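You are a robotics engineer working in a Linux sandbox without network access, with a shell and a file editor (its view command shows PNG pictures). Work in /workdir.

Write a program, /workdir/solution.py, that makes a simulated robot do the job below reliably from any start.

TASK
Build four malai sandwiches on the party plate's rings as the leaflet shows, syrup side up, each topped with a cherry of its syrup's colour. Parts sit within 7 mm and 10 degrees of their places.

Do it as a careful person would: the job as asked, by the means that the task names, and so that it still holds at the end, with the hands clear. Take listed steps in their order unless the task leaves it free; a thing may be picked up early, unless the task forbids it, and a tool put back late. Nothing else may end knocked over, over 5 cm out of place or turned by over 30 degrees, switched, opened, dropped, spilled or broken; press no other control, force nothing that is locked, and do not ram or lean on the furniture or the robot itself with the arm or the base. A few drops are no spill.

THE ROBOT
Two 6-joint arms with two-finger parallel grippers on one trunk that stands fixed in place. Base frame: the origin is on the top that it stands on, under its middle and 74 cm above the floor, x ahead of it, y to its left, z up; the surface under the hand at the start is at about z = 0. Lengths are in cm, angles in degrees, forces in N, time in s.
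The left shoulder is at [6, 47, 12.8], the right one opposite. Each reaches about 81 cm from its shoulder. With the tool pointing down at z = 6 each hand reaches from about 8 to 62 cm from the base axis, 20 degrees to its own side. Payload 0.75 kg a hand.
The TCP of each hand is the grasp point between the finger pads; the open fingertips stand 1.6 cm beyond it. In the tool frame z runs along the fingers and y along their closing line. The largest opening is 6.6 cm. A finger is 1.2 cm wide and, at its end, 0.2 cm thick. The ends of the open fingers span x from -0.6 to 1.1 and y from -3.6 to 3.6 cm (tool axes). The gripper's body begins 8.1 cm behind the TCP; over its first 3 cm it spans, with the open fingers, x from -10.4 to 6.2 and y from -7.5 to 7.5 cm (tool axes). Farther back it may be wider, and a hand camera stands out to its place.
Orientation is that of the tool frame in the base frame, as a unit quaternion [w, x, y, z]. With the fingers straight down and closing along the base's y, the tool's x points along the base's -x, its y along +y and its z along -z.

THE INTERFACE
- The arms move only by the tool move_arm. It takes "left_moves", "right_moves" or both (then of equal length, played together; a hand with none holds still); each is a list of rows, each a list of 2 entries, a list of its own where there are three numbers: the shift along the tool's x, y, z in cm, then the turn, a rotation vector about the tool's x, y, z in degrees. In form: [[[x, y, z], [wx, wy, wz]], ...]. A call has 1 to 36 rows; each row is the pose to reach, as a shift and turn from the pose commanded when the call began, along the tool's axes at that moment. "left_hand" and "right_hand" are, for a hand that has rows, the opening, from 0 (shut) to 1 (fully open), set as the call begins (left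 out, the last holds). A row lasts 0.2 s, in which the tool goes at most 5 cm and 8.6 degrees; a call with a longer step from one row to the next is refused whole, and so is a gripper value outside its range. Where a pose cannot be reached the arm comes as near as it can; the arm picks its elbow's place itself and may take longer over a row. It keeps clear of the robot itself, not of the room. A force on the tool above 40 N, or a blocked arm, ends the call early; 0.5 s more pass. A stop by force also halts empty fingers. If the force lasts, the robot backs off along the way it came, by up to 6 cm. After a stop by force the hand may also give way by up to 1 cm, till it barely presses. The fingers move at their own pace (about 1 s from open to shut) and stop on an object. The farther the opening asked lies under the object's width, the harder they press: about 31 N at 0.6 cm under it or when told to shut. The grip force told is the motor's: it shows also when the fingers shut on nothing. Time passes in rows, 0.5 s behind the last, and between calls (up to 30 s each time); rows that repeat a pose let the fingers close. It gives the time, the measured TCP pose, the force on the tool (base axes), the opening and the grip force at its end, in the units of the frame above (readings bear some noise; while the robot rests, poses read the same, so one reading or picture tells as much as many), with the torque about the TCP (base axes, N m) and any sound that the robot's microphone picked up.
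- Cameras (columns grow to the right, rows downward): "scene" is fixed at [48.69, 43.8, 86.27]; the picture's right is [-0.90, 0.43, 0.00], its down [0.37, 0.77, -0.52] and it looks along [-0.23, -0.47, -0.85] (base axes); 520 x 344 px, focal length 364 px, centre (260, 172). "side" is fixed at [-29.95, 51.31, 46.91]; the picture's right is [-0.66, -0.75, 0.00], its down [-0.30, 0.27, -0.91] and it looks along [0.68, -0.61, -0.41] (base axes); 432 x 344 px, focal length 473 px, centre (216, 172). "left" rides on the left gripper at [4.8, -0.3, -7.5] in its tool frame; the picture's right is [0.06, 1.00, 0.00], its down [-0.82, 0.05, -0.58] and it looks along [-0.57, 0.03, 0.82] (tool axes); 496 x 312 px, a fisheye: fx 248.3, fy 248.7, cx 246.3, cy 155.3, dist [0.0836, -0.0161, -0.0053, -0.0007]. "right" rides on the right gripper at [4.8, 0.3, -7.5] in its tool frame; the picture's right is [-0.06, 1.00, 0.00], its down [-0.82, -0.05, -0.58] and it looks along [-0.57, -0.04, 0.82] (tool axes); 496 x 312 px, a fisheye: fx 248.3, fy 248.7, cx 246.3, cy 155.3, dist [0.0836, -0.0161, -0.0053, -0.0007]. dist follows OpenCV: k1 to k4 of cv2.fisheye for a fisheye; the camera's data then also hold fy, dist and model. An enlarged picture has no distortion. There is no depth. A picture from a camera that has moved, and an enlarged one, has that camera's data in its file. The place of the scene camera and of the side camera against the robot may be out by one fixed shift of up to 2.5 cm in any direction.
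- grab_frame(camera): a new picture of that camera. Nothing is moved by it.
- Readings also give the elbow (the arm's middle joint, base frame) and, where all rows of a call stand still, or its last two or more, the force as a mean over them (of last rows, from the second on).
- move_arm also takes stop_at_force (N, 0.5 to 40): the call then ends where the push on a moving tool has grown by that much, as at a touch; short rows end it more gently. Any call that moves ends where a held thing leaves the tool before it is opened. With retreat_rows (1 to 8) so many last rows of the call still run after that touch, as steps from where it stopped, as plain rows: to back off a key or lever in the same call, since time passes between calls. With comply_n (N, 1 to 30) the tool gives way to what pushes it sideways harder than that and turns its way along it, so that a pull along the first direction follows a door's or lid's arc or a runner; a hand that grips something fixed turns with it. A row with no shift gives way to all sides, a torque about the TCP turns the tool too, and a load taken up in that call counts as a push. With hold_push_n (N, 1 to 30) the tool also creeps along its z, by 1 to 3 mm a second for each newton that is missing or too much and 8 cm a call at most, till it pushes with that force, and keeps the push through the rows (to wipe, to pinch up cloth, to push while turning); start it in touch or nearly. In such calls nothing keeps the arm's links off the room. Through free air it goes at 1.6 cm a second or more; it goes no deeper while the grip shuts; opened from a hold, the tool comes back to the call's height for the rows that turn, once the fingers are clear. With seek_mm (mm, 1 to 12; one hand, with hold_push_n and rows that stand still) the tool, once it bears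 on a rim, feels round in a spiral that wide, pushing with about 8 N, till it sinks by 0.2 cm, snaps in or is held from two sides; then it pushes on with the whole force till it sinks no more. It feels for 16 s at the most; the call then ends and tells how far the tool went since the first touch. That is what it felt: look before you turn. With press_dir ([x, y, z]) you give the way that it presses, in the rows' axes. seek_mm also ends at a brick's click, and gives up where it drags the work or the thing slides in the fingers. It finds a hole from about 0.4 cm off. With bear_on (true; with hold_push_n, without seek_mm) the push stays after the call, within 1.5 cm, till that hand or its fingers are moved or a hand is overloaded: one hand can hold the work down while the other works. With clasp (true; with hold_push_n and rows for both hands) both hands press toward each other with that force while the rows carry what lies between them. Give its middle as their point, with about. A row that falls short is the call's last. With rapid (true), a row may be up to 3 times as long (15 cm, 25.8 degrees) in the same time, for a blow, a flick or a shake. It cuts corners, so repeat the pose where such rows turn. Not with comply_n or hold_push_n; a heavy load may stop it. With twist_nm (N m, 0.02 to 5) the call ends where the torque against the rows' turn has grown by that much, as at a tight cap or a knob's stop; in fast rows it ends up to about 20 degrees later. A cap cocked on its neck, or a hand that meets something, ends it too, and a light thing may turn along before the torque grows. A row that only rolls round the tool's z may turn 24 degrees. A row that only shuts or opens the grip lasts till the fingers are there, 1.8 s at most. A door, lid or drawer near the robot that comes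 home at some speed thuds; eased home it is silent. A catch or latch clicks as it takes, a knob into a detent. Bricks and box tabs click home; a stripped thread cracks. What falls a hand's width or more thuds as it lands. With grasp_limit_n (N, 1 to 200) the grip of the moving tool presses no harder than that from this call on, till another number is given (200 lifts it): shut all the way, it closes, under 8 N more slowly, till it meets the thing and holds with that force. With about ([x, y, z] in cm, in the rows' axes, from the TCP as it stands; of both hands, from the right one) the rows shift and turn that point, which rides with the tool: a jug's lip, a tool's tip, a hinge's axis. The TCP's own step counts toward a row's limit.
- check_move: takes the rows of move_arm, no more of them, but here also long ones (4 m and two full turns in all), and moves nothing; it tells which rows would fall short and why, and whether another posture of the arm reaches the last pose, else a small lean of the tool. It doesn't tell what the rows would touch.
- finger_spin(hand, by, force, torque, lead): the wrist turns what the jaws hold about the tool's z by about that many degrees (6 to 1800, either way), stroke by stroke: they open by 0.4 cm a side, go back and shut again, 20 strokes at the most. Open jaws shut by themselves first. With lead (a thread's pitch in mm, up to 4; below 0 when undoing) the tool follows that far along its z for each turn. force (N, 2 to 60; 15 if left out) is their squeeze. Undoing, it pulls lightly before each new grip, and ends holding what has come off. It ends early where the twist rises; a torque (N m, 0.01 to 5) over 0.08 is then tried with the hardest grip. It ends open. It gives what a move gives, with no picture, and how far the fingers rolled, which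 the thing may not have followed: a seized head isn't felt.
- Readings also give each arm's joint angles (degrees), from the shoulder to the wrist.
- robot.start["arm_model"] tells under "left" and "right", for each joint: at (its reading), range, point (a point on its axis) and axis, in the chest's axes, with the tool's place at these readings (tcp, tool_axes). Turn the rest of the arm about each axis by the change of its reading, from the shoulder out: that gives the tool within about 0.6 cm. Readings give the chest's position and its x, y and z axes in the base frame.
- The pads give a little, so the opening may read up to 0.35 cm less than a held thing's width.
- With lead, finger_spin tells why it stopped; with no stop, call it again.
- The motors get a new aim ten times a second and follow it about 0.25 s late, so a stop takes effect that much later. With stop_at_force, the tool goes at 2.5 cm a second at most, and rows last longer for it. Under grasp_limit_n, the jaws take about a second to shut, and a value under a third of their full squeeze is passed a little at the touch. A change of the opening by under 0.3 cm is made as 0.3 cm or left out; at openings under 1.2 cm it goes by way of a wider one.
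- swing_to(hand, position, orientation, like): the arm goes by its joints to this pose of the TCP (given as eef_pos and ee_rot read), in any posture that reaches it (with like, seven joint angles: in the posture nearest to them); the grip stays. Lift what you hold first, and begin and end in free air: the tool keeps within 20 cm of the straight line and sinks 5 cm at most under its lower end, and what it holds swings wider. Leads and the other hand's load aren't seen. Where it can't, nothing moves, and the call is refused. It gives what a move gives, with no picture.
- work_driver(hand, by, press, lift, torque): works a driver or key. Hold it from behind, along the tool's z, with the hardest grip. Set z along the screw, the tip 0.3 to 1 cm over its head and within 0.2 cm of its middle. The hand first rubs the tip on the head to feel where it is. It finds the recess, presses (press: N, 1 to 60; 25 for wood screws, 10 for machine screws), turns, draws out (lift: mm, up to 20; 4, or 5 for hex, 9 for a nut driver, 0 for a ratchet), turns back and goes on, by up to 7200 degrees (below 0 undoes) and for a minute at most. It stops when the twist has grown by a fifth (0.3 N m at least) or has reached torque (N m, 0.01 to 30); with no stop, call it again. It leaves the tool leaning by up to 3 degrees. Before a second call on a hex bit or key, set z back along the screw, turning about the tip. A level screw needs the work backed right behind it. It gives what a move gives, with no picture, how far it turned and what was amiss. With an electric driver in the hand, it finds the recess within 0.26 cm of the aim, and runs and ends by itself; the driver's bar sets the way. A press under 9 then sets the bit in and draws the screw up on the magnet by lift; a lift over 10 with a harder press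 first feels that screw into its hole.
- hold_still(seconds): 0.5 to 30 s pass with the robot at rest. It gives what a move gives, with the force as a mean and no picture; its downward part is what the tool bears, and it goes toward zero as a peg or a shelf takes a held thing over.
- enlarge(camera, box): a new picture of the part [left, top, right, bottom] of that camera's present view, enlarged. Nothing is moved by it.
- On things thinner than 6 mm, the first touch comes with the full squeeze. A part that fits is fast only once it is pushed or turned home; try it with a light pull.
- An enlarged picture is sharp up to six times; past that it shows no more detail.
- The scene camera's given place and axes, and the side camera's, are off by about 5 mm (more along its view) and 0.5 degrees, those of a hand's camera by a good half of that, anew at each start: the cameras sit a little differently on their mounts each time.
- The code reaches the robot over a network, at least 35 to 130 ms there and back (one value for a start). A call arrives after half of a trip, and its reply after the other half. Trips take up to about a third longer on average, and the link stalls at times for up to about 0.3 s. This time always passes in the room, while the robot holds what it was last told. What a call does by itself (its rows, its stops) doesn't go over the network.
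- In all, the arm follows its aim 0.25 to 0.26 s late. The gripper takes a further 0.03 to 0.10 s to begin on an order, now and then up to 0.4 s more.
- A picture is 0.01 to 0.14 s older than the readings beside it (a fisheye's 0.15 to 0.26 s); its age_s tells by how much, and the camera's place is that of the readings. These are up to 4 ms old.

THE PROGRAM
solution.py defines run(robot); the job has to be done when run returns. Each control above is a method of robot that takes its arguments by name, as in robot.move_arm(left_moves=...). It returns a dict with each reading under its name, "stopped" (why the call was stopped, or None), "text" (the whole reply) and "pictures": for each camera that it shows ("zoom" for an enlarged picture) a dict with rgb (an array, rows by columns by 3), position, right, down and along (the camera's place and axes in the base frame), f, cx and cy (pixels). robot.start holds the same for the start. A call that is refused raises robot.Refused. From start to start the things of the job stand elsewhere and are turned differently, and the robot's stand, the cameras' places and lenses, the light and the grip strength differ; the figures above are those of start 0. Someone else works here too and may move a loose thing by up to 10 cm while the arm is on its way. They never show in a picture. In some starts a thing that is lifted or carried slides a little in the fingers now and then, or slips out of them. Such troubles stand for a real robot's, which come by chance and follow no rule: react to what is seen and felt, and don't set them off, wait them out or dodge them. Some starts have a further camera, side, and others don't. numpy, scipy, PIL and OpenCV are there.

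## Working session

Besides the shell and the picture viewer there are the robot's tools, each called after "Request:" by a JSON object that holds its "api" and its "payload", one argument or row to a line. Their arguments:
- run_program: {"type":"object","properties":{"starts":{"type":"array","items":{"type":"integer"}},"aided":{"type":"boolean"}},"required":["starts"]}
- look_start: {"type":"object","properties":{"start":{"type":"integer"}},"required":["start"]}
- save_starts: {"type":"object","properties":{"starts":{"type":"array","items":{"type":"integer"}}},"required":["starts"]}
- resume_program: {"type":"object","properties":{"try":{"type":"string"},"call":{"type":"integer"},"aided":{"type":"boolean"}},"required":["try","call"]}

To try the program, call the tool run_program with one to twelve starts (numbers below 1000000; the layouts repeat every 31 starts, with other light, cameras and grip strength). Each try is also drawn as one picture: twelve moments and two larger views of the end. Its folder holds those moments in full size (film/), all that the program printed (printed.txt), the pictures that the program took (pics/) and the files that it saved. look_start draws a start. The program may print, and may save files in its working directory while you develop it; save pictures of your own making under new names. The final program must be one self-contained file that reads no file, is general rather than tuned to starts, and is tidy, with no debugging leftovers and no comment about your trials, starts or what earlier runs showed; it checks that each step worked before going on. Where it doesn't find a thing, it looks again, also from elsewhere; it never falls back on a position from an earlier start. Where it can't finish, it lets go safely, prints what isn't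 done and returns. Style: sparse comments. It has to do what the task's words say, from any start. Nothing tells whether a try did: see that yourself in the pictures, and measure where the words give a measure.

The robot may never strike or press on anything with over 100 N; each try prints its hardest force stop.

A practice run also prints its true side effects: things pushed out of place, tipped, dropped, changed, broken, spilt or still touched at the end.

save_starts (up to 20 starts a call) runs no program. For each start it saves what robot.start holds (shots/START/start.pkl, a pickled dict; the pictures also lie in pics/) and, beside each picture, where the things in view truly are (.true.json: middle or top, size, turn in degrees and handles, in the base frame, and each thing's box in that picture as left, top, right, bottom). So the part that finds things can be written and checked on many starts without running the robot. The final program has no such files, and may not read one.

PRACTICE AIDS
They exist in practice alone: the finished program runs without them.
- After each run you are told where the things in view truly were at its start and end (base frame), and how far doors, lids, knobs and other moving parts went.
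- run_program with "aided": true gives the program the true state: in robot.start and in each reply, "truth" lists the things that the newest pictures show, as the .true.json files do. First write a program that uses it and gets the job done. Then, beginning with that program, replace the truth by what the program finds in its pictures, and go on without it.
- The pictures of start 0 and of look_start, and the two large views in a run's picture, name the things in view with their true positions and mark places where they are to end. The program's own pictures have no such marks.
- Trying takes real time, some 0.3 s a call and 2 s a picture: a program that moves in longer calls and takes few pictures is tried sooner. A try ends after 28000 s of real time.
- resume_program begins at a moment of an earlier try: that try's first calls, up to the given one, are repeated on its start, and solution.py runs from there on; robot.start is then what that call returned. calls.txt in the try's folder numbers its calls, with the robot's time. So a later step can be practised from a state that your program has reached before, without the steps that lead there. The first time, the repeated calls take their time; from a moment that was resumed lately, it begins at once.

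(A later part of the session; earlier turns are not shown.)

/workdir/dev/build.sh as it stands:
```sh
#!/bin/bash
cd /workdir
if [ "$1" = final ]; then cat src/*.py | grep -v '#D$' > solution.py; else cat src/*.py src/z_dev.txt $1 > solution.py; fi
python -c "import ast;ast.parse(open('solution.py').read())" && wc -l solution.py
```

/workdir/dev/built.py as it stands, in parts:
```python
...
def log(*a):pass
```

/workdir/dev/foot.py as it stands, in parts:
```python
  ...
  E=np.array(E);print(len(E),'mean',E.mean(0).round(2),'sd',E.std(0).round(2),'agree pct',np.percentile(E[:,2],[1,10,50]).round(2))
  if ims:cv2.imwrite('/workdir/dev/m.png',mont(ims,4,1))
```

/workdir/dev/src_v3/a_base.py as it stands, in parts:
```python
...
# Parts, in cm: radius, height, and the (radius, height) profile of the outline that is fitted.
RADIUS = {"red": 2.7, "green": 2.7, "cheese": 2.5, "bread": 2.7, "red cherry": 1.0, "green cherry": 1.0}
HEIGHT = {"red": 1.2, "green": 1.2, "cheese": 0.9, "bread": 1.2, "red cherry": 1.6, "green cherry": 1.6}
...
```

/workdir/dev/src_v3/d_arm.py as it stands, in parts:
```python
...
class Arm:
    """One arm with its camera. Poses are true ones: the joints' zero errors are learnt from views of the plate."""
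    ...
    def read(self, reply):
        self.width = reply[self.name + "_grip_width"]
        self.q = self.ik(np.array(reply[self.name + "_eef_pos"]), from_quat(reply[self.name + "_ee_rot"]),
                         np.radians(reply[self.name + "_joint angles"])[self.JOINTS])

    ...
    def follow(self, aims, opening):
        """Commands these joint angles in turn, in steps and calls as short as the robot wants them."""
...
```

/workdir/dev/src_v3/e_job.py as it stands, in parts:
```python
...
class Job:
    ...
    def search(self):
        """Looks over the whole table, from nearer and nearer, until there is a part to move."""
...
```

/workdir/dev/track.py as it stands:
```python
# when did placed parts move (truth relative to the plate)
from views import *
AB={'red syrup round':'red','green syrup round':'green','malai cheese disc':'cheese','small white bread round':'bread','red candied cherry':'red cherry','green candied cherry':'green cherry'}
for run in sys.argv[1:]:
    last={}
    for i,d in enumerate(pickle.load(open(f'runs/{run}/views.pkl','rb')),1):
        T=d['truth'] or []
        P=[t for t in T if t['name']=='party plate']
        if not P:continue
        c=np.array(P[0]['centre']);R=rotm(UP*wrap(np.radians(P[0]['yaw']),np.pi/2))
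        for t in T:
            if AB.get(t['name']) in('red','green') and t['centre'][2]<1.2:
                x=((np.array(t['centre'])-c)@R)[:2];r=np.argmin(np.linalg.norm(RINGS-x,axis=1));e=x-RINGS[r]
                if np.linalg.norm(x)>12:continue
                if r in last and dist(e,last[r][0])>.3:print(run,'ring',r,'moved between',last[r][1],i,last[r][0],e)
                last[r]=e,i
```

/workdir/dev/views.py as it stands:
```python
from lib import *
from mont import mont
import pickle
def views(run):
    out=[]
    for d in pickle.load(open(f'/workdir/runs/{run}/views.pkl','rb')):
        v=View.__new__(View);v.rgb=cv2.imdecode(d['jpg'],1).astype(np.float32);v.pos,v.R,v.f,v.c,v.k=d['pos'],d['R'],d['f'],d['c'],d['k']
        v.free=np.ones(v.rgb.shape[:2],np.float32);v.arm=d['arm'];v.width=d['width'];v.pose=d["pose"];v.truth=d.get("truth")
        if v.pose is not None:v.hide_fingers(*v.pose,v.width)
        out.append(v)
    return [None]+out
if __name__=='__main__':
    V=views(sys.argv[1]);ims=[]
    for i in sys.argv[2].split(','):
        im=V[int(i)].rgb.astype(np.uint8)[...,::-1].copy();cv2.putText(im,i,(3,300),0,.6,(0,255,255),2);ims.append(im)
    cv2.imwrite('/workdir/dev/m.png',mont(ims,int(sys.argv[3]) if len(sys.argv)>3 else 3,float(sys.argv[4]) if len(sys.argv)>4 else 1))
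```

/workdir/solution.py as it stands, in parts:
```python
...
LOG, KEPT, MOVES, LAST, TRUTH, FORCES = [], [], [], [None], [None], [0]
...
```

Request:
{"api": "run_program", "payload": {
  "starts": [1001,1002,1003,1004,1005,1006,1007,1008,1009,1010],
  "aided": true
}}

```text
start 1001: the program ran to its end; ended at 684 s after 426 calls; force stops 0; side effects: none; picture: runs/021_start1001/film.png
truly, at the start (base frame, cm): party plate middle [30.7, -8.4, 0.9], turned -98.0 degrees; red syrup round middle [26.2, 27.0, 1.0], turned -90.0 degrees; malai cheese disc middle [14.7, -30.6, 0.5], turned 0.0 degrees; small white bread round middle [43.2, 27.1, 1.0], turned -90.0 degrees; red candied cherry middle [29.8, 11.4, 1.2], turned -90.0 degrees; green syrup round middle [34.7, 27.1, 1.0], turned -90.0 degrees; malai cheese disc middle [34.2, -42.8, 0.9], turned -90.0 degrees; small white bread round middle [43.3, 18.5, 1.0], turned -90.0 degrees; green candied cherry middle [38.8, 11.5, 1.2], turned -90.0 degrees; red syrup round middle [34.8, 18.5, 1.0], turned -90.0 degrees; malai cheese disc middle [34.2, -34.2, 0.9], turned -90.0 degrees; small white bread round middle [42.7, -42.8, 1.0], turned -90.0 degrees; red candied cherry middle [38.2, -27.2, 1.2], turned -90.0 degrees; green syrup round middle [26.3, 18.4, 1.0], turned -90.0 degrees; malai cheese disc middle [25.9, -37.7, 0.9], turned -45.0 degrees; small white bread round middle [42.7, -34.2, 1.0], turned -90.0 degrees
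truly, at the end (base frame, cm): party plate middle [30.7, -8.4, 0.9], turned -98.0 degrees; red syrup round middle [36.0, -4.3, 1.1], turned -105.0 degrees; malai cheese disc middle [26.8, -3.1, 2.1], turned -2.0 degrees; small white bread round middle [26.7, -3.2, 3.1], turned -103.0 degrees; red candied cherry middle [35.9, -4.3, 4.5], turned -87.0 degrees; green syrup round middle [34.7, -13.8, 1.1], turned -80.0 degrees; malai cheese disc middle [36.0, -4.4, 2.1], turned -45.0 degrees; small white bread round middle [36.1, -4.5, 3.1], turned -96.0 degrees; green candied cherry middle [26.7, -3.1, 4.5], turned -111.0 degrees; red syrup round middle [25.3, -12.2, 1.1], turned -97.0 degrees; malai cheese disc middle [34.7, -13.8, 2.1], turned -74.0 degrees; small white bread round middle [25.5, -12.3, 3.1], turned -37.0 degrees; red candied cherry middle [25.5, -12.4, 4.5], turned -60.0 degrees; green syrup round middle [26.6, -3.0, 1.1], turned -102.0 degrees; malai cheese disc middle [25.6, -12.4, 2.1], turned -10.0 degrees; small white bread round middle [34.8, -13.6, 3.1], turned -50.0 degrees
views 118 moves 19 blocked 2 grip 26.4 [118] END [4, 4, 4, 4] t 684.0

start 1002: the program ran to its end; ended at 580 s after 370 calls; force stops 0; side effects: none; picture: runs/021_start1002/film.png
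truly, at the start (base frame, cm): party plate middle [30.6, -7.7, 0.9], turned -92.0 degrees; red syrup round middle [25.7, 28.8, 1.0], turned -90.0 degrees; malai cheese disc middle [25.7, -42.8, 0.9], turned -90.0 degrees; small white bread round middle [42.7, 28.8, 1.0], turned -90.0 degrees; red candied cherry middle [29.2, 13.2, 1.2], turned -90.0 degrees; green syrup round middle [34.2, 28.8, 1.0], turned -90.0 degrees; malai cheese disc middle [34.2, -42.8, 0.9], turned -90.0 degrees; small white bread round middle [42.7, 20.2, 1.0], turned -90.0 degrees; green candied cherry middle [38.2, 13.2, 1.2], turned -90.0 degrees; red syrup round middle [34.2, 20.2, 1.0], turned -90.0 degrees; malai cheese disc middle [34.2, -34.2, 0.9], turned -90.0 degrees; small white bread round middle [42.7, -42.8, 1.0], turned -90.0 degrees; red candied cherry middle [38.2, -27.2, 1.2], turned -90.0 degrees; green syrup round middle [25.7, 20.2, 1.0], turned -90.0 degrees; malai cheese disc middle [3.8, -29.2, 0.5], turned 38.0 degrees; small white bread round middle [42.7, -34.2, 1.0], turned -90.0 degrees
truly, at the end (base frame, cm): party plate middle [30.6, -7.7, 0.9], turned -92.0 degrees; red syrup round middle [35.4, -3.0, 1.1], turned -107.0 degrees; malai cheese disc middle [25.8, -12.3, 2.1], turned -63.0 degrees; small white bread round middle [26.0, -3.0, 3.1], turned -106.0 degrees; red candied cherry middle [35.4, -3.2, 4.5], turned -114.0 degrees; green syrup round middle [35.0, -12.4, 1.1], turned -156.0 degrees; malai cheese disc middle [35.1, -12.7, 2.1], turned -50.0 degrees; small white bread round middle [35.3, -3.4, 3.1], turned -97.0 degrees; green candied cherry middle [26.0, -3.0, 4.5], turned -108.0 degrees; red syrup round middle [25.5, -12.1, 1.1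], turned -99.0 degrees; malai cheese disc middle [35.4, -3.1, 2.1], turned -58.0 degrees; small white bread round middle [25.8, -12.3, 3.1], turned -32.0 degrees; red candied cherry middle [25.9, -12.3, 4.5], turned -66.0 degrees; green syrup round middle [25.9, -2.8, 1.1], turned -103.0 degrees; malai cheese disc middle [26.0, -2.8, 2.1], turned 22.0 degrees; small white bread round middle [35.2, -12.5, 3.1], turned -40.0 degrees
views 107 moves 17 blocked 0 grip 3.8 [107] END [4, 4, 4, 4] t 579.9

start 1003: the program ran to its end; ended at 571 s after 355 calls; force stops 0; side effects: none; picture: runs/021_start1003/film.png
truly, at the start (base frame, cm): party plate middle [29.6, -5.3, 0.9], turned -90.0 degrees; red syrup round middle [26.4, 27.6, 1.0], turned -91.0 degrees; malai cheese disc middle [9.0, -29.2, 0.5], turned -177.0 degrees; small white bread round middle [43.4, 27.5, 1.0], turned -91.0 degrees; red candied cherry middle [29.8, 12.0, 1.2], turned -91.0 degrees; green syrup round middle [34.9, 27.5, 1.0], turned -91.0 degrees; malai cheese disc middle [34.2, -42.8, 0.9], turned -90.0 degrees; small white bread round middle [43.3, 18.9, 1.0], turned -91.0 degrees; green candied cherry middle [38.8, 11.9, 1.2], turned -91.0 degrees; red syrup round middle [34.8, 18.9, 1.0], turned -91.0 degrees; malai cheese disc middle [34.2, -34.2, 0.9], turned -90.0 degrees; small white bread round middle [42.7, -42.8, 1.0], turned -90.0 degrees; red candied cherry middle [38.2, -27.2, 1.2], turned -90.0 degrees; green syrup round middle [26.3, 19.0, 1.0], turned -91.0 degrees; malai cheese disc middle [16.7, -27.6, 0.5], turned -75.0 degrees; small white bread round middle [42.7, -34.2, 1.0], turned -90.0 degrees
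truly, at the end (base frame, cm): party plate middle [29.6, -5.3, 0.9], turned -90.0 degrees; red syrup round middle [34.3, -0.5, 1.1], turned -107.0 degrees; malai cheese disc middle [25.0, -0.6, 2.1], turned 171.0 degrees; small white bread round middle [25.0, -0.7, 3.1], turned -96.0 degrees; red candied cherry middle [34.4, -0.7, 4.5], turned -94.0 degrees; green syrup round middle [34.1, -9.9, 1.1], turned -150.0 degrees; malai cheese disc middle [34.3, -0.8, 2.1], turned -41.0 degrees; small white bread round middle [34.3, -0.7, 3.1], turned -88.0 degrees; green candied cherry middle [24.9, -0.7, 4.5], turned -112.0 degrees; red syrup round middle [24.8, -9.9, 1.1], turned -118.0 degrees; malai cheese disc middle [34.3, -10.1, 2.1], turned -62.0 degrees; small white bread round middle [25.0, -9.9, 3.1], turned -29.0 degrees; red candied cherry middle [24.9, -10.1, 4.5], turned -64.0 degrees; green syrup round middle [24.9, -0.4, 1.1], turned -110.0 degrees; malai cheese disc middle [24.8, -10.0, 2.1], turned -38.0 degrees; small white bread round middle [34.5, -10.1, 3.1], turned -37.0 degrees
views 100 moves 16 blocked 0 grip 7.2 [100] END [4, 4, 4, 4] t 571.1

start 1004: the program ran to its end; ended at 750 s after 481 calls; force stops 0; side effects: none; picture: runs/021_start1004/film.png
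truly, at the start (base frame, cm): party plate middle [33.1, -8.5, 0.9], turned -86.0 degrees; red syrup round middle [26.5, 27.4, 1.0], turned -89.0 degrees; malai cheese disc middle [7.5, -31.4, 0.5], turned 132.0 degrees; small white bread round middle [43.5, 27.9, 1.0], turned -89.0 degrees; red candied cherry middle [30.4, 11.9, 1.2], turned -89.0 degrees; green syrup round middle [35.0, 27.6, 1.0], turned -89.0 degrees; malai cheese disc middle [34.7, -43.9, 0.9], turned -91.0 degrees; small white bread round middle [43.7, 19.3, 1.0], turned -89.0 degrees; green candied cherry middle [39.4, 12.2, 1.2], turned -89.0 degrees; red syrup round middle [35.2, 19.1, 1.0], turned -89.0 degrees; malai cheese disc middle [34.8, -35.3, 0.9], turned -91.0 degrees; small white bread round middle [43.2, -44.1, 1.0], turned -91.0 degrees; red candied cherry middle [39.0, -28.4, 1.2], turned -91.0 degrees; green syrup round middle [26.7, 18.8, 1.0], turned -89.0 degrees; malai cheese disc middle [24.9, -28.2, 0.9], turned 91.0 degrees; small white bread round middle [43.3, -35.5, 1.0], turned -91.0 degrees
truly, at the end (base frame, cm): party plate middle [33.1, -8.5, 0.9], turned -86.0 degrees; red syrup round middle [37.4, -3.4, 1.1], turned -108.0 degrees; malai cheese disc middle [28.1, -3.9, 2.1], turned 96.0 degrees; small white bread round middle [28.0, -4.2, 3.1], turned -99.0 degrees; red candied cherry middle [37.4, -3.4, 4.5], turned -86.0 degrees; green syrup round middle [38.0, -12.9, 1.1], turned -66.0 degrees; malai cheese disc middle [38.0, -12.9, 2.1], turned -51.0 degrees; small white bread round middle [37.4, -3.5, 3.1], turned -92.0 degrees; green candied cherry middle [28.0, -4.2, 4.5], turned -110.0 degrees; red syrup round middle [28.7, -13.2, 1.1],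 turned -81.0 degrees; malai cheese disc middle [37.3, -3.4, 2.1], turned -59.0 degrees; small white bread round middle [28.7, -13.3, 3.1], turned -34.0 degrees; red candied cherry middle [28.8, -13.6, 4.5], turned -69.0 degrees; green syrup round middle [28.0, -3.9, 1.1], turned -101.0 degrees; malai cheese disc middle [28.6, -13.6, 2.1], turned 26.0 degrees; small white bread round middle [38.2, -12.8, 3.1], turned -47.0 degrees
views 151 moves 18 blocked 0 grip 12.5 [151] END [4, 4, 4, 4] t 749.8

start 1005: the program ran to its end; ended at 714 s after 445 calls; force stops 0; side effects: none; picture: runs/021_start1005/film.png
truly, at the start (base frame, cm): party plate middle [29.5, -5.5, 0.9], turned 180.0 degrees; red syrup round middle [25.3, 29.2, 1.0], turned -88.0 degrees; malai cheese disc middle [15.4, -31.3, 0.5], turned 123.0 degrees; small white bread round middle [42.2, 29.9, 1.0], turned -88.0 degrees; red candied cherry middle [29.4, 13.8, 1.2], turned -88.0 degrees; green syrup round middle [33.8, 29.6, 1.0], turned -88.0 degrees; malai cheese disc middle [34.2, -42.8, 0.9], turned -90.0 degrees; small white bread round middle [42.6, 21.3, 1.0], turned -88.0 degrees; green candied cherry middle [38.4, 14.2, 1.2], turned -88.0 degrees; red syrup round middle [34.1, 21.0, 1.0], turned -88.0 degrees; malai cheese disc middle [34.2, -34.2, 0.9], turned -90.0 degrees; small white bread round middle [42.7, -42.8, 1.0], turned -90.0 degrees; red candied cherry middle [38.2, -27.2, 1.2], turned -90.0 degrees; green syrup round middle [25.6, 20.6, 1.0], turned -88.0 degrees; malai cheese disc middle [25.1, -44.8, 0.9], turned -180.0 degrees; small white bread round middle [42.7, -34.2, 1.0], turned -90.0 degrees
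truly, at the end (base frame, cm): party plate middle [29.5, -5.5, 0.9], turned 180.0 degrees; red syrup round middle [34.2, -0.7, 1.1], turned -104.0 degrees; malai cheese disc middle [24.9, -0.7, 2.1], turned 155.0 degrees; small white bread round middle [24.8, -0.9, 3.1], turned -103.0 degrees; red candied cherry middle [34.2, -0.8, 4.5], turned -104.0 degrees; green syrup round middle [34.1, -10.1, 1.1], turned -149.0 degrees; malai cheese disc middle [34.2, -0.8, 2.1], turned -41.0 degrees; small white bread round middle [34.4, -0.9, 3.1], turned -93.0 degrees; green candied cherry middle [24.8, -0.7, 4.5], turned -120.0 degrees; red syrup round middle [24.9, -10.0, 1.1], turned -117.0 degrees; malai cheese disc middle [34.0, -10.3, 2.1], turned -62.0 degrees; small white bread round middle [24.9, -10.0, 3.1], turned -28.0 degrees; red candied cherry middle [24.8, -10.1, 4.5], turned -58.0 degrees; green syrup round middle [24.7, -0.7, 1.1], turned -103.0 degrees; malai cheese disc middle [24.7, -10.2, 2.1], turned -172.0 degrees; small white bread round middle [34.3, -10.1, 3.1], turned -37.0 degrees
views 122 moves 20 blocked 3 grip 14.1 [122] END [4, 4, 4, 4] t 713.5

start 1006: the program ran to its end; ended at 586 s after 373 calls; force stops 0; side effects: none; picture: runs/021_start1006/film.png
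truly, at the start (base frame, cm): party plate middle [30.2, -9.4, 0.9], turned -85.0 degrees; red syrup round middle [25.0, 26.9, 1.0], turned -85.0 degrees; malai cheese disc middle [13.8, -31.8, 0.5], turned 155.0 degrees; small white bread round middle [42.0, 28.2, 1.0], turned -85.0 degrees; red candied cherry middle [29.7, 11.6, 1.2], turned -85.0 degrees; green syrup round middle [33.5, 27.5, 1.0], turned -85.0 degrees; malai cheese disc middle [33.5, -44.1, 0.9], turned -94.0 degrees; small white bread round middle [42.6, 19.6, 1.0], turned -85.0 degrees; green candied cherry middle [38.7, 12.3, 1.2], turned -85.0 degrees; red syrup round middle [34.2, 19.0, 1.0], turned -85.0 degrees; malai cheese disc middle [34.2, -35.5, 0.9], turned -94.0 degrees; small white bread round middle [42.0, -44.7, 1.0], turned -94.0 degrees; red candied cherry middle [38.7, -28.8, 1.2], turned -94.0 degrees; green syrup round middle [25.7, 18.3, 1.0], turned -85.0 degrees; malai cheese disc middle [23.7, -43.0, 0.9], turned 149.0 degrees; small white bread round middle [42.6, -36.2, 1.0], turned -94.0 degrees
truly, at the end (base frame, cm): party plate middle [30.2, -9.4, 0.9], turned -85.0 degrees; red syrup round middle [34.4, -4.1, 1.1], turned -99.0 degrees; malai cheese disc middle [25.1, -5.1, 2.1], turned 157.0 degrees; small white bread round middle [25.1, -5.2, 3.1], turned -107.0 degrees; red candied cherry middle [34.6, -4.2, 4.5], turned -89.0 degrees; green syrup round middle [35.1, -13.7, 1.1], turned -63.0 degrees; malai cheese disc middle [34.5, -4.3, 2.1], turned -45.0 degrees; small white bread round middle [34.5, -4.4, 3.1], turned -90.0 degrees; green candied cherry middle [25.1, -5.1, 4.5], turned -109.0 degrees; red syrup round middle [25.9, -14.2, 1.1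], turned -79.0 degrees; malai cheese disc middle [35.2, -13.7, 2.1], turned -72.0 degrees; small white bread round middle [26.1, -14.4, 3.1], turned -35.0 degrees; red candied cherry middle [25.9, -14.6, 4.5], turned -71.0 degrees; green syrup round middle [25.1, -5.0, 1.1], turned -101.0 degrees; malai cheese disc middle [25.9, -14.5, 2.1], turned -165.0 degrees; small white bread round middle [35.3, -13.5, 3.1], turned -47.0 degrees
views 104 moves 17 blocked 0 grip 12.6 [104] END [4, 4, 4, 4] t 585.8

start 1007: the program ran to its end; ended at 716 s after 444 calls; force stops 0; side effects: none; picture: runs/021_start1007/film.png
truly, at the start (base frame, cm): party plate middle [30.0, -5.3, 0.9], turned -89.0 degrees; red syrup round middle [26.3, 30.2, 1.0], turned -91.0 degrees; malai cheese disc middle [24.8, -41.7, 0.9], turned -94.0 degrees; small white bread round middle [43.3, 29.8, 1.0], turned -91.0 degrees; red candied cherry middle [29.4, 14.6, 1.2], turned -91.0 degrees; green syrup round middle [34.8, 30.0, 1.0], turned -91.0 degrees; malai cheese disc middle [33.3, -42.2, 0.9], turned -94.0 degrees; small white bread round middle [43.1, 21.2, 1.0], turned -91.0 degrees; green candied cherry middle [38.4, 14.3, 1.2], turned -91.0 degrees; red syrup round middle [34.6, 21.4, 1.0], turned -91.0 degrees; malai cheese disc middle [33.9, -33.6, 0.9], turned -94.0 degrees; small white bread round middle [41.8, -42.8, 1.0], turned -94.0 degrees; red candied cherry middle [38.3, -26.9, 1.2], turned -94.0 degrees; green syrup round middle [26.1, 21.6, 1.0], turned -91.0 degrees; malai cheese disc middle [24.5, -34.4, 0.9], turned -180.0 degrees; small white bread round middle [42.4, -34.2, 1.0], turned -94.0 degrees
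truly, at the end (base frame, cm): party plate middle [30.0, -5.3, 0.9], turned -89.0 degrees; red syrup round middle [34.5, -0.2, 1.1], turned -112.0 degrees; malai cheese disc middle [25.3, -10.0, 2.1], turned -48.0 degrees; small white bread round middle [25.3, -0.8, 3.1], turned -102.0 degrees; red candied cherry middle [34.6, -0.4, 4.5], turned -97.0 degrees; green syrup round middle [34.7, -9.7, 1.1], turned -90.0 degrees; malai cheese disc middle [34.5, -0.4, 2.1], turned -42.0 degrees; small white bread round middle [34.6, -0.5, 3.1], turned -93.0 degrees; green candied cherry middle [25.1, -0.8, 4.5], turned -114.0 degrees; red syrup round middle [25.4, -9.9, 1.1], turned -122.0 degrees; malai cheese disc middle [34.7, -10.0, 2.1], turned -68.0 degrees; small white bread round middle [25.5, -10.0, 3.1], turned -39.0 degrees; red candied cherry middle [25.5, -10.1, 4.5], turned -64.0 degrees; green syrup round middle [25.1, -0.5, 1.1], turned -106.0 degrees; malai cheese disc middle [25.0, -0.7, 2.1], turned -146.0 degrees; small white bread round middle [34.9, -9.8, 3.1], turned -47.0 degrees
views 122 moves 20 blocked 3 grip 11.2 [122] END [4, 4, 4, 4] t 716.0

start 1008: the program ran to its end; ended at 635 s after 400 calls; force stops 0; side effects: none; picture: runs/021_start1008/film.png
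truly, at the start (base frame, cm): party plate middle [33.3, -7.4, 0.9], turned -93.0 degrees; red syrup round middle [24.7, 26.7, 1.0], turned -86.0 degrees; malai cheese disc middle [24.5, -38.6, 0.9], turned 86.0 degrees; small white bread round middle [41.7, 28.0, 1.0], turned -86.0 degrees; red candied cherry middle [29.4, 11.4, 1.2], turned -86.0 degrees; green syrup round middle [33.2, 27.3, 1.0], turned -86.0 degrees; malai cheese disc middle [35.4, -42.3, 0.9], turned -89.0 degrees; small white bread round middle [42.3, 19.4, 1.0], turned -86.0 degrees; green candied cherry middle [38.4, 12.1, 1.2], turned -86.0 degrees; red syrup round middle [33.8, 18.8, 1.0], turned -86.0 degrees; malai cheese disc middle [35.3, -33.7, 0.9], turned -89.0 degrees; small white bread round middle [43.9, -42.2, 1.0], turned -89.0 degrees; red candied cherry middle [39.2, -26.6, 1.2], turned -89.0 degrees; green syrup round middle [25.4, 18.1, 1.0], turned -86.0 degrees; malai cheese disc middle [16.6, -37.6, 0.5], turned -9.0 degrees; small white bread round middle [43.8, -33.6, 1.0], turned -89.0 degrees
truly, at the end (base frame, cm): party plate middle [33.3, -7.4, 0.9], turned -93.0 degrees; red syrup round middle [38.1, -2.9, 1.1], turned -95.0 degrees; malai cheese disc middle [28.3, -11.9, 2.1], turned 130.0 degrees; small white bread round middle [28.8, -2.6, 3.1], turned -122.0 degrees; red candied cherry middle [38.1, -2.9, 4.5], turned -85.0 degrees; green syrup round middle [37.6, -12.5, 1.1], turned -43.0 degrees; malai cheese disc middle [37.6, -12.5, 2.1], turned -52.0 degrees; small white bread round middle [38.2, -3.1, 3.1], turned -106.0 degrees; green candied cherry middle [28.6, -2.6, 4.5], turned -119.0 degrees; red syrup round middle [28.2, -11.7, 1.1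], turned -89.0 degrees; malai cheese disc middle [38.2, -3.0, 2.1], turned -59.0 degrees; small white bread round middle [28.4, -11.8, 3.1], turned -34.0 degrees; red candied cherry middle [28.3, -12.0, 4.5], turned -62.0 degrees; green syrup round middle [28.6, -2.4, 1.1], turned -96.0 degrees; malai cheese disc middle [28.7, -2.6, 2.1], turned -5.0 degrees; small white bread round middle [37.8, -12.2, 3.1], turned -41.0 degrees
views 111 moves 18 blocked 0 grip 10.4 [111] END [4, 4, 4, 4] t 635.1

start 1009: the program ran to its end; ended at 569 s after 368 calls; force stops 0; side effects: none; picture: runs/021_start1009/film.png
truly, at the start (base frame, cm): party plate middle [24.0, -1.7, 0.9], turned -10.0 degrees; red syrup round middle [25.7, 33.8, 1.0], turned -90.0 degrees; malai cheese disc middle [25.7, -37.8, 0.9], turned -90.0 degrees; small white bread round middle [42.7, 33.8, 1.0], turned -90.0 degrees; red candied cherry middle [29.2, 18.2, 1.2], turned -90.0 degrees; green syrup round middle [34.2, 33.8, 1.0], turned -90.0 degrees; malai cheese disc middle [34.2, -37.8, 0.9], turned -90.0 degrees; small white bread round middle [42.7, 25.2, 1.0], turned -90.0 degrees; green candied cherry middle [38.2, 18.2, 1.2], turned -90.0 degrees; red syrup round middle [34.2, 25.2, 1.0], turned -90.0 degrees; malai cheese disc middle [34.2, -29.2, 0.9], turned -90.0 degrees; small white bread round middle [42.7, -37.8, 1.0], turned -90.0 degrees; red candied cherry middle [38.2, -22.2, 1.2], turned -90.0 degrees; green syrup round middle [25.7, 25.2, 1.0], turned -90.0 degrees; malai cheese disc middle [7.8, -24.7, 0.5], turned -165.0 degrees; small white bread round middle [42.7, -29.2, 1.0], turned -90.0 degrees
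truly, at the end (base frame, cm): party plate middle [24.0, -1.7, 0.9], turned -10.0 degrees; red syrup round middle [18.6, -5.4, 1.1], turned -133.0 degrees; malai cheese disc middle [20.3, 3.8, 2.1], turned -40.0 degrees; small white bread round middle [20.4, 3.7, 3.1], turned -162.0 degrees; red candied cherry middle [29.6, 2.2, 4.5], turned -107.0 degrees; green syrup round middle [27.8, -7.0, 1.1], turned -128.0 degrees; malai cheese disc middle [27.9, -7.1, 2.1], turned -46.0 degrees; small white bread round middle [29.4, 2.0, 3.1], turned -96.0 degrees; green candied cherry middle [20.1, 3.9, 4.5], turned -119.0 degrees; red syrup round middle [29.4, 2.1, 1.1], turned -104.0 degrees; malai cheese disc middle [29.5, 2.2, 2.1], turned -59.0 degrees; small white bread round middle [18.7, -5.5, 3.1], turned -10.0 degrees; red candied cherry middle [18.5, -5.6, 4.5], turned -60.0 degrees; green syrup round middle [20.2, 3.9, 1.1], turned -119.0 degrees; malai cheese disc middle [18.7, -5.6, 2.1], turned 163.0 degrees; small white bread round middle [27.8, -7.2, 3.1], turned -52.0 degrees
views 106 moves 17 blocked 0 grip 7.9 [106] END [4, 4, 4, 4] t 569.2

start 1010: the program ran to its end; ended at 611 s after 388 calls; force stops 0; side effects: none; picture: runs/021_start1010/film.png
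truly, at the start (base frame, cm): party plate middle [31.9, -8.9, 0.9], turned -93.0 degrees; red syrup round middle [26.5, 29.6, 1.0], turned -91.0 degrees; malai cheese disc middle [25.7, -42.8, 0.9], turned -90.0 degrees; small white bread round middle [43.5, 29.3, 1.0], turned -91.0 degrees; red candied cherry middle [29.7, 13.9, 1.2], turned -91.0 degrees; green syrup round middle [35.0, 29.5, 1.0], turned -91.0 degrees; malai cheese disc middle [34.2, -42.8, 0.9], turned -90.0 degrees; small white bread round middle [43.3, 20.7, 1.0], turned -91.0 degrees; green candied cherry middle [38.7, 13.8, 1.2], turned -91.0 degrees; red syrup round middle [34.8, 20.9, 1.0], turned -91.0 degrees; malai cheese disc middle [34.2, -34.2, 0.9], turned -90.0 degrees; small white bread round middle [42.7, -42.8, 1.0], turned -90.0 degrees; red candied cherry middle [38.2, -27.2, 1.2], turned -90.0 degrees; green syrup round middle [26.3, 21.0, 1.0], turned -91.0 degrees; malai cheese disc middle [14.8, -31.0, 0.5], turned -51.0 degrees; small white bread round middle [42.7, -34.2, 1.0], turned -90.0 degrees
truly, at the end (base frame, cm): party plate middle [31.9, -8.9, 0.9], turned -93.0 degrees; red syrup round middle [36.9, -4.4, 1.1], turned -116.0 degrees; malai cheese disc middle [27.0, -13.4, 2.1], turned -44.0 degrees; small white bread round middle [27.5, -4.2, 3.1], turned -99.0 degrees; red candied cherry middle [36.8, -4.3, 4.5], turned -96.0 degrees; green syrup round middle [36.4, -13.9, 1.1], turned -71.0 degrees; malai cheese disc middle [36.4, -14.0, 2.1], turned -51.0 degrees; small white bread round middle [36.9, -4.5, 3.1], turned -91.0 degrees; green candied cherry middle [27.4, -3.9, 4.5], turned -112.0 degrees; red syrup round middle [27.0, -13.3, 1.1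], turned -94.0 degrees; malai cheese disc middle [36.9, -4.4, 2.1], turned -60.0 degrees; small white bread round middle [27.2, -13.3, 3.1], turned -33.0 degrees; red candied cherry middle [27.0, -13.4, 4.5], turned -69.0 degrees; green syrup round middle [27.5, -4.0, 1.1], turned -111.0 degrees; malai cheese disc middle [27.6, -4.1, 2.1], turned -56.0 degrees; small white bread round middle [36.6, -13.9, 3.1], turned -41.0 degrees
views 109 moves 18 blocked 0 grip 12.6 [109] END [4, 4, 4, 4] t 610.7
```

```bash
cd /workdir; python dev/end.py 021; python dev/track.py $(ls runs | grep ^021_); for d in runs/021_*; do echo $d $(grep " parts " $d/log.txt | cut -d' ' -f2,3) search $(grep -c search $d/log.txt); grep -E "blocked" $d/log.txt | cut -c1-100; done; sed -n '/search/,/MOVE/p' runs/021_start1004/log.txt | cut -c1-90 | awk 'NR<3 || /cherry|bread|cheese|red|green/'
```

```text
021_start1001 max err by layer [0.22 0.21 0.15 0.15] missing 1 tilt [0. 0. 0. 0.] plate moved 0.0 
021_start1002 max err by layer [0.27 0.14 0.28 0.17] missing 1 tilt [0. 0. 0. 0.] plate moved 0.0 
021_start1003 max err by layer [0.22 0.2  0.22 0.14] missing 1 tilt [0. 0. 0. 0.] plate moved 0.0 
021_start1004 max err by layer [0.32 0.24 0.22 0.1 ] missing 1 tilt [0. 0. 0. 0.] plate moved 0.0 
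021_start1005 max err by layer [0.22 0.22 0.22 0.1 ] missing 1 tilt [0. 0. 0. 0.] plate moved 0.0 
021_start1006 max err by layer [0.29 0.1  0.2  0.17] missing 1 tilt [0. 0. 0. 0.] plate moved 0.0 
021_start1007 max err by layer [0.34 0.22 0.17 0.17] missing 1 tilt [0. 0. 0. 0.] plate moved 0.0 
021_start1008 max err by layer [0.26 0.22 0.15 0.29] missing 1 tilt [0. 0. 0. 0.] plate moved 0.0 
021_start1009 max err by layer [0.16 0.17 0.22 0.18] missing 1 tilt [0. 0. 0. 0.] plate moved 0.0 
021_start1010 max err by layer [0.08 0.2  0.26 0.16] missing 1 tilt [0. 0. 0. 0.] plate moved 0.0 
runs/021_start1001 parts 15 search 0
[46] blocked ped in row 6 (right hand): the held thing left the tool; the commanded pose is now the 
[64] blocked ped in row 9 (right hand): the held thing left the tool; the commanded pose is now the 
runs/021_start1002 parts 16 search 0
runs/021_start1003 parts 16 search 0
runs/021_start1004 parts 16 search 1
runs/021_start1005 parts 16 search 0
[66] blocked pped in row 6 (left hand): the held thing left the tool; the commanded pose is now the 
[72] blocked pped in row 6 (left hand): the held thing left the tool; the commanded pose is now the 
[86] blocked ped in row 6 (right hand): the held thing left the tool; the commanded pose is now the 
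runs/021_start1006 parts 16 search 0
runs/021_start1007 parts 16 search 0
[34] blocked pped in row 5 (left hand): the held thing left the tool; the commanded pose is now the 
[40] blocked pped in row 6 (left hand): the held thing left the tool; the commanded pose is now the 
[82] blocked pped in row 6 (left hand): the held thing left the tool; the commanded pose is now the 
runs/021_start1008 parts 16 search 0
runs/021_start1009 parts 16 search 0
runs/021_start1010 parts 16 search 0
[106] search
[107]   around [38. -5.  0.] []
[141]   around [ 38. -10.   0.] [('green cherry', 40.4, -8.6, 0.4, 0)]
[141] MOVE right green cherry [40.4  -8.57  0.4 ] to 1 True
```

```bash
cd /workdir; for r in 1001 1005 1007; do grep -E "MOVE|  grip |blocked|study|slid" runs/021_start$r/log.txt | grep -B2 -A0 "blocked" | cut -c1-78; done; echo; cat runs/0{17,19,21}_*/log.txt | grep slid | sed 's/.*slid \[\(.*\)\] \([01]\.[0-9]*\) plate.*/\1 \2/' | awk '$3>0.4 || $1>0.45 || $1<-0.45' | head -20; cat runs/0{17,19,21}_*/log.txt | grep -c slid
```

```text
[44] MOVE right cheese [ 14.51 -30.39   0.4 ] to 2 True
[46]   grip [0.03 0.12 0.25] 4.94 2.3
[46] blocked ped in row 6 (right hand): the held thing left the tool; the comm
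--
[62] MOVE right cheese [ 34.43 -34.09   0.19] to 1 True
[64]   grip [-0.04  0.08  0.07] 4.94 2.7
[64] blocked ped in row 9 (right hand): the held thing left the tool; the comm
[64] MOVE left bread [41.87 30.18  0.38] to 2 True
[66]   grip [0.11 0.04 0.15] 5.09 1.7
[66] blocked pped in row 6 (left hand): the held thing left the tool; the comm
--
[71]   study 3 bread [41.94 29.96  0.13] n [-0.06  0.    1.  ] [np.float64(0.5
[72]   grip [ 0.07 -0.03  0.16] 5.15 1.3
[72] blocked pped in row 6 (left hand): the held thing left the tool; the comm
--
[84] MOVE right bread [ 42.32 -34.25   0.72] to 1 True
[86]   grip [0.01 0.08 0.17] 5.09 1.9
[86] blocked ped in row 6 (right hand): the held thing left the tool; the comm
[32] MOVE left green [25.78 21.85  0.4 ] to 2 True
[34]   grip [0.2  0.13 0.09] 5.24 2.3
[34] blocked pped in row 5 (left hand): the held thing left the tool; the comm
--
[39]   study 3 green [25.8  21.63  0.29] n [ 0.02 -0.03  1.  ] [np.float64(0.9
[40]   grip [0.2  0.12 0.07] 5.12 2.3
[40] blocked pped in row 6 (left hand): the held thing left the tool; the comm
--
[80] MOVE left bread [42.87 21.67  0.4 ] to 0 True
[82]   grip [0.17 0.2  0.17] 5.1 2.4
[82] blocked pped in row 6 (left hand): the held thing left the tool; the comm

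 0.12 -0.    0.9  0.56
 0.07 -0.02  0.46 0.77
-0.18  0.    0.51 0.77
433
```

```bash
cd /workdir; python - <<'E'
import re,glob,numpy as np
rows=[]
for d in sorted(glob.glob('runs/01[579]_*')+glob.glob('runs/021_*')):
    L=open(d+'/log.txt').read().split('\n');G=[];S=[];k=None
    for l in L:
        m=re.search(r'MOVE \w+ (.*?) \[',l)
        if m:k=m[1]
        m=re.search(r'  grip \[.*?\] ([\d.]+) ([\d.]+)',l)
        if m:G.append((k,float(m[1]),float(m[2])))
        if 'blocked' in l:S.append(G[-1])
    rows.append((np.median([g[2] for g in G]),d[5:],np.median([g[1] for g in G if g[0]=='bread'] or [0]),S))
for r in sorted(rows):print('%.1f %s w%.2f'%r[:3],*r[3])
E
```

```text
2.2 021_start1002 w5.02
2.4 017_start12 w5.01
2.7 021_start1009 w4.86
2.7 017_start6 w5.06
2.8 015_start16 w4.94
2.8 015_start13 w0.00 ('green', 5.25, 1.8)
3.0 021_start1003 w4.96
3.1 017_start9 w4.83
3.2 017_start10 w4.79
3.2 019_start18 w4.86 ('bread', 5.22, 2.0)
3.2 019_start22 w4.96
3.2 015_start28 w4.87
3.2 017_start23 w4.78
3.2 019_start20 w4.78
3.4 019_start19 w4.70
3.4 021_start1001 w4.73 ('cheese', 4.94, 2.3) ('cheese', 4.94, 2.7)
3.4 021_start1004 w4.66
3.6 017_start21 w4.74
3.7 015_start1 w4.61
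3.8 015_start0 w4.72
3.8 021_start1007 w4.56 ('green', 5.24, 2.3) ('green', 5.12, 2.3) ('bread', 5.1, 2.4)
3.8 019_start14 w4.65 ('green', 5.17, 2.4)
3.8 021_start1010 w4.79
3.9 019_start11 w4.79
3.9 015_start25 w4.63
4.0 021_start1005 w4.72 ('bread', 5.09, 1.7) ('bread', 5.15, 1.3) ('bread', 5.09, 1.9)
4.1 019_start17 w4.69
4.1 021_start1006 w4.86
4.2 017_start7 w4.62 ('cheese', 4.86, 4.2) ('cheese', 4.83, 4.7)
4.3 017_start8 w4.73
4.4 019_start15 w4.62
4.5 021_start1008 w4.70
```

```bash
cd /workdir; cat > dev/grips.py <<'E'
import re,glob,sys,numpy as np
import matplotlib;matplotlib.use('Agg');import matplotlib.pyplot as plt
G=[]
for d in sorted(sum((glob.glob('/workdir/runs/%s_*'%p) for p in sys.argv[1:]),[])):
    L=open(d+'/log.txt').read().split('\n');k=None
    for l in L:
        m=re.search(r'MOVE (\w+) (.*?) \[',l)
        if m:a,k=m[1],m[2]
        m=re.search(r'  grip \[(.*?)\] ([\d.]+) ([\d.]+)',l)
        if m:G.append(dict(run=d[14:],arm=a,k=k,z=float(m[1].split()[2]),w=float(m[2]),f=float(m[3]),slip=0,sz=np.nan))
        m=re.search(r'slid \[(.*?)\]',l)
        if m and np.isnan(G[-1]['sz']):G[-1]['sz']=float(m[1].split()[2])
        if 'blocked' in l and 'test' not in l:G[-1]['slip']=1
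fig,ax=plt.subplots(2,4,figsize=(16,7))
for j,ks in enumerate((('red','green'),('cheese',),('bread',),('red cherry','green cherry'))):
    g=[x for x in G if x['k'] in ks];c=['r' if x['slip'] else 'b' for x in g];s=[60 if x['slip'] else 10 for x in g]
    ax[0,j].scatter([x['w'] for x in g],[x['f'] for x in g],c=c,s=s);ax[0,j].set_title(ks[0]+' width/force')
    ax[1,j].scatter([x['z'] for x in g],[x['w'] for x in g],c=c,s=s);ax[1,j].set_title('left z / width')
plt.tight_layout();plt.savefig('/workdir/dev/m.png',dpi=80)
E
python dev/grips.py 015 017 019 021
```

```text
Traceback (most recent call last):
  File "/workdir/dev/grips.py", line 2, in <module>
    import matplotlib;matplotlib.use('Agg');import matplotlib.pyplot as plt
    ^^^^^^^^^^^^^^^^^
ModuleNotFoundError: No module named 'matplotlib'
```

View /workdir/dev/m.png

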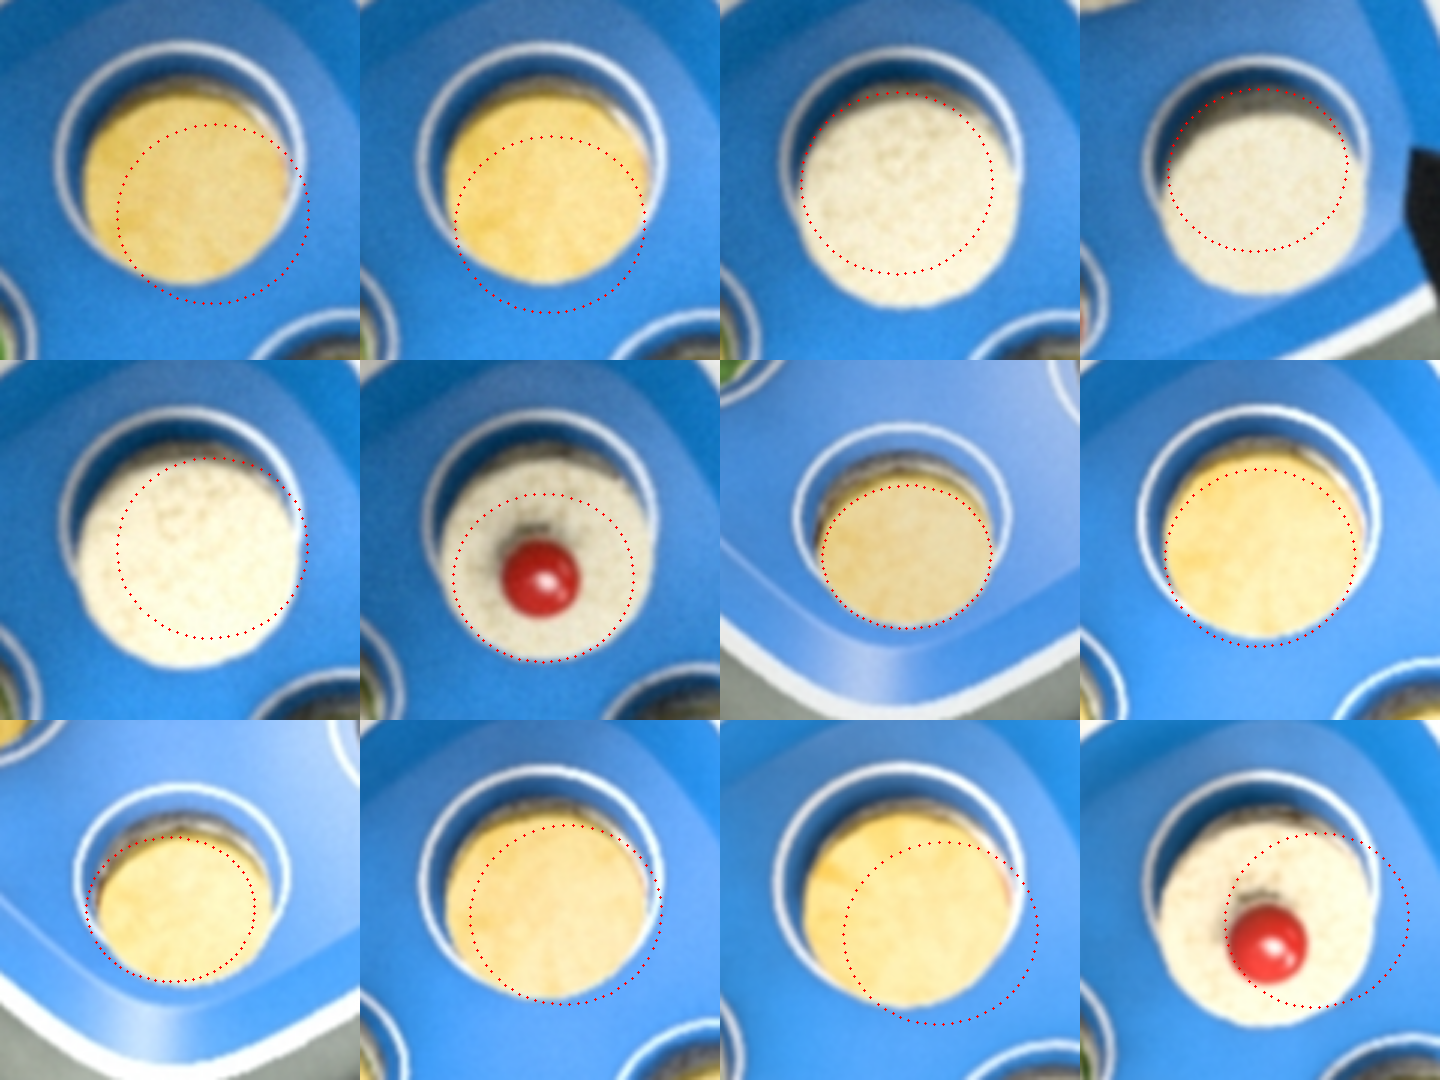

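```bash
cd /workdir; python - <<'E'
s=open('dev/grips.py').read()
s=s.replace("import matplotlib;matplotlib.use('Agg');import matplotlib.pyplot as plt\n","")
s=s[:s.index('fig,ax')]+'''
for ks,bins in ((('red','green','bread'),[4,4.5,4.7,4.9,5.0,5.08,5.16,5.6]),(('cheese',),[4,4.8,4.87,4.92,5.3]),(('red cherry','green cherry'),[1,1.85,1.92,2.5])):
    print(ks)
    for a,b in zip(bins,bins[1:]):
        g=[x for x in G if x['k'] in ks and a<=x['w']<b]
        if g:print('  w %.2f-%.2f n %3d slips %d  force %s  left z %.2f  slid z %.2f'%(a,b,len(g),sum(x['slip'] for x in g),np.percentile([x['f'] for x in g],[0,50,100]).round(1),np.mean([x['z'] for x in g]),np.nanmean([x['sz'] for x in g])))
'''
open('dev/grips.py','w').write(s)
E
python dev/grips.py 015 017 019 021; for r in 1005 1002; do grep -E "  grip |FORCE|blocked" runs/021_start$r/log.txt | sed 's/blocked.*/SLIP/; s/\[[0-9]*\] *//; s/grip \[.* \([-0-9.]*\) *\]/z\1/' | tr '\n' '|'; echo; done
```

```text
('red', 'green', 'bread')
  w 4.00-4.50 n   3 slips 0  force [4.  4.5 4.6]  left z 0.11  slid z -0.11
  w 4.50-4.70 n  69 slips 0  force [3.  4.4 5.5]  left z 0.14  slid z -0.01
  w 4.70-4.90 n 111 slips 0  force [1.8 3.4 5.4]  left z 0.12  slid z -0.01
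  w 4.90-5.00 n  42 slips 0  force [1.  2.2 3.4]  left z 0.13  slid z 0.03
  w 5.00-5.08 n  23 slips 0  force [1.5 2.  2.4]  left z 0.14  slid z 0.04
  w 5.08-5.16 n  14 slips 5  force [1.  2.  2.7]  left z 0.16  slid z 0.05
  w 5.16-5.60 n  14 slips 4  force [1.  2.3 3.2]  left z 0.15  slid z 0.19
('cheese',)
  w 4.80-4.87 n  28 slips 2  force [2.3 4.4 5.8]  left z 0.11  slid z 0.11
  w 4.87-4.92 n  41 slips 0  force [2.  3.7 5.7]  left z 0.10  slid z 0.12
  w 4.92-5.30 n  59 slips 2  force [1.2 3.  4.7]  left z 0.11  slid z 0.10
('red cherry', 'green cherry')
  w 1.00-1.85 n   2 slips 0  force [4.5 4.7 4.9]  left z -0.08  slid z 0.08
  w 1.85-1.92 n  98 slips 0  force [2.4 4.  5.3]  left z 0.14  slid z 0.02
  w 1.92-2.50 n  25 slips 0  force [1.6 2.3 3. ]  left z 0.15  slid z -0.01
z0.07 4.92 2.8|FORCE left 11.7 4.85 0.0|z0.14 4.75 3.9|FORCE left 9.7 4.67 0.0|z0.14 4.73 4.2|z0.12 5.05 1.6|z0.11 4.92 4.1|FORCE right 5.9 4.85 0.0|z0.16 4.85 4.9|z0.05 4.88 3.2|z0.06 4.96 2.6|FORCE right 13.4 4.79 0.0|z0.16 4.73 4.3|z0.15 5.09 1.7|SLIP|FORCE left 9.6 0.0 None|FORCE left 9.1 0.0 None|FORCE left 9.5 0.0 0.0|z0.16 5.15 1.3|SLIP|FORCE left 9.1 0.0 None|FORCE left 9.1 0.0 None|FORCE left 9.0 0.0 0.0|z0.13 4.71 4.2|FORCE left 11.0 4.79 0.0|z0.29 4.62 5.5|FORCE left 5.6 4.62 None|z0.17 5.09 1.9|SLIP|FORCE right 14.1 0.0 None|FORCE right 13.7 0.0 0.0|FORCE right 9.5 4.67 0.0|z0.06 4.67 4.0|z0.14 4.67 4.4|z 1.86 4.9|z0.21 1.86 5.3|z0.03 1.94 2.1|z0.18 1.88 4.2|
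z-0.07 4.98 2.5|z0.14 5.02 1.7|z0.23 4.98 2.0|z0.12 4.98 2.2|z0.02 4.94 2.7|z0.05 4.94 2.2|z0.08 4.9 3.2|z0.12 4.86 2.3|z0.21 5.02 1.8|z0.01 4.9 3.4|z0.08 5.02 1.8|z0.19 5.05 2.0|z-0.01 1.86 3.1|z-0.01 1.9 3.4|z 1.9 3.2|z 1.94 1.8|
```

```bash
cd /workdir; cat > dev/force.txt <<'E'


_grip = Arm.grip
def grip(self, opening):
    global GRIP_FORCE
    GRIP_FORCE = 3
    _grip(self, opening)
    if opening == 0:
        out = ['%.2f/%.1f' % (self.width, LAST[0][self.name + '_grip_force'])]
        for GRIP_FORCE in (4.5, 4.5, 6, 6):
            self.follow([self.q_sent] * 2, 0)
            out.append('%.2f/%.1f' % (self.width, LAST[0][self.name + '_grip_force']))
        log('STEPS', *out)
Arm.grip = grip
E
dev/build.sh dev/force.txt
```

```text
1297 solution.py
```

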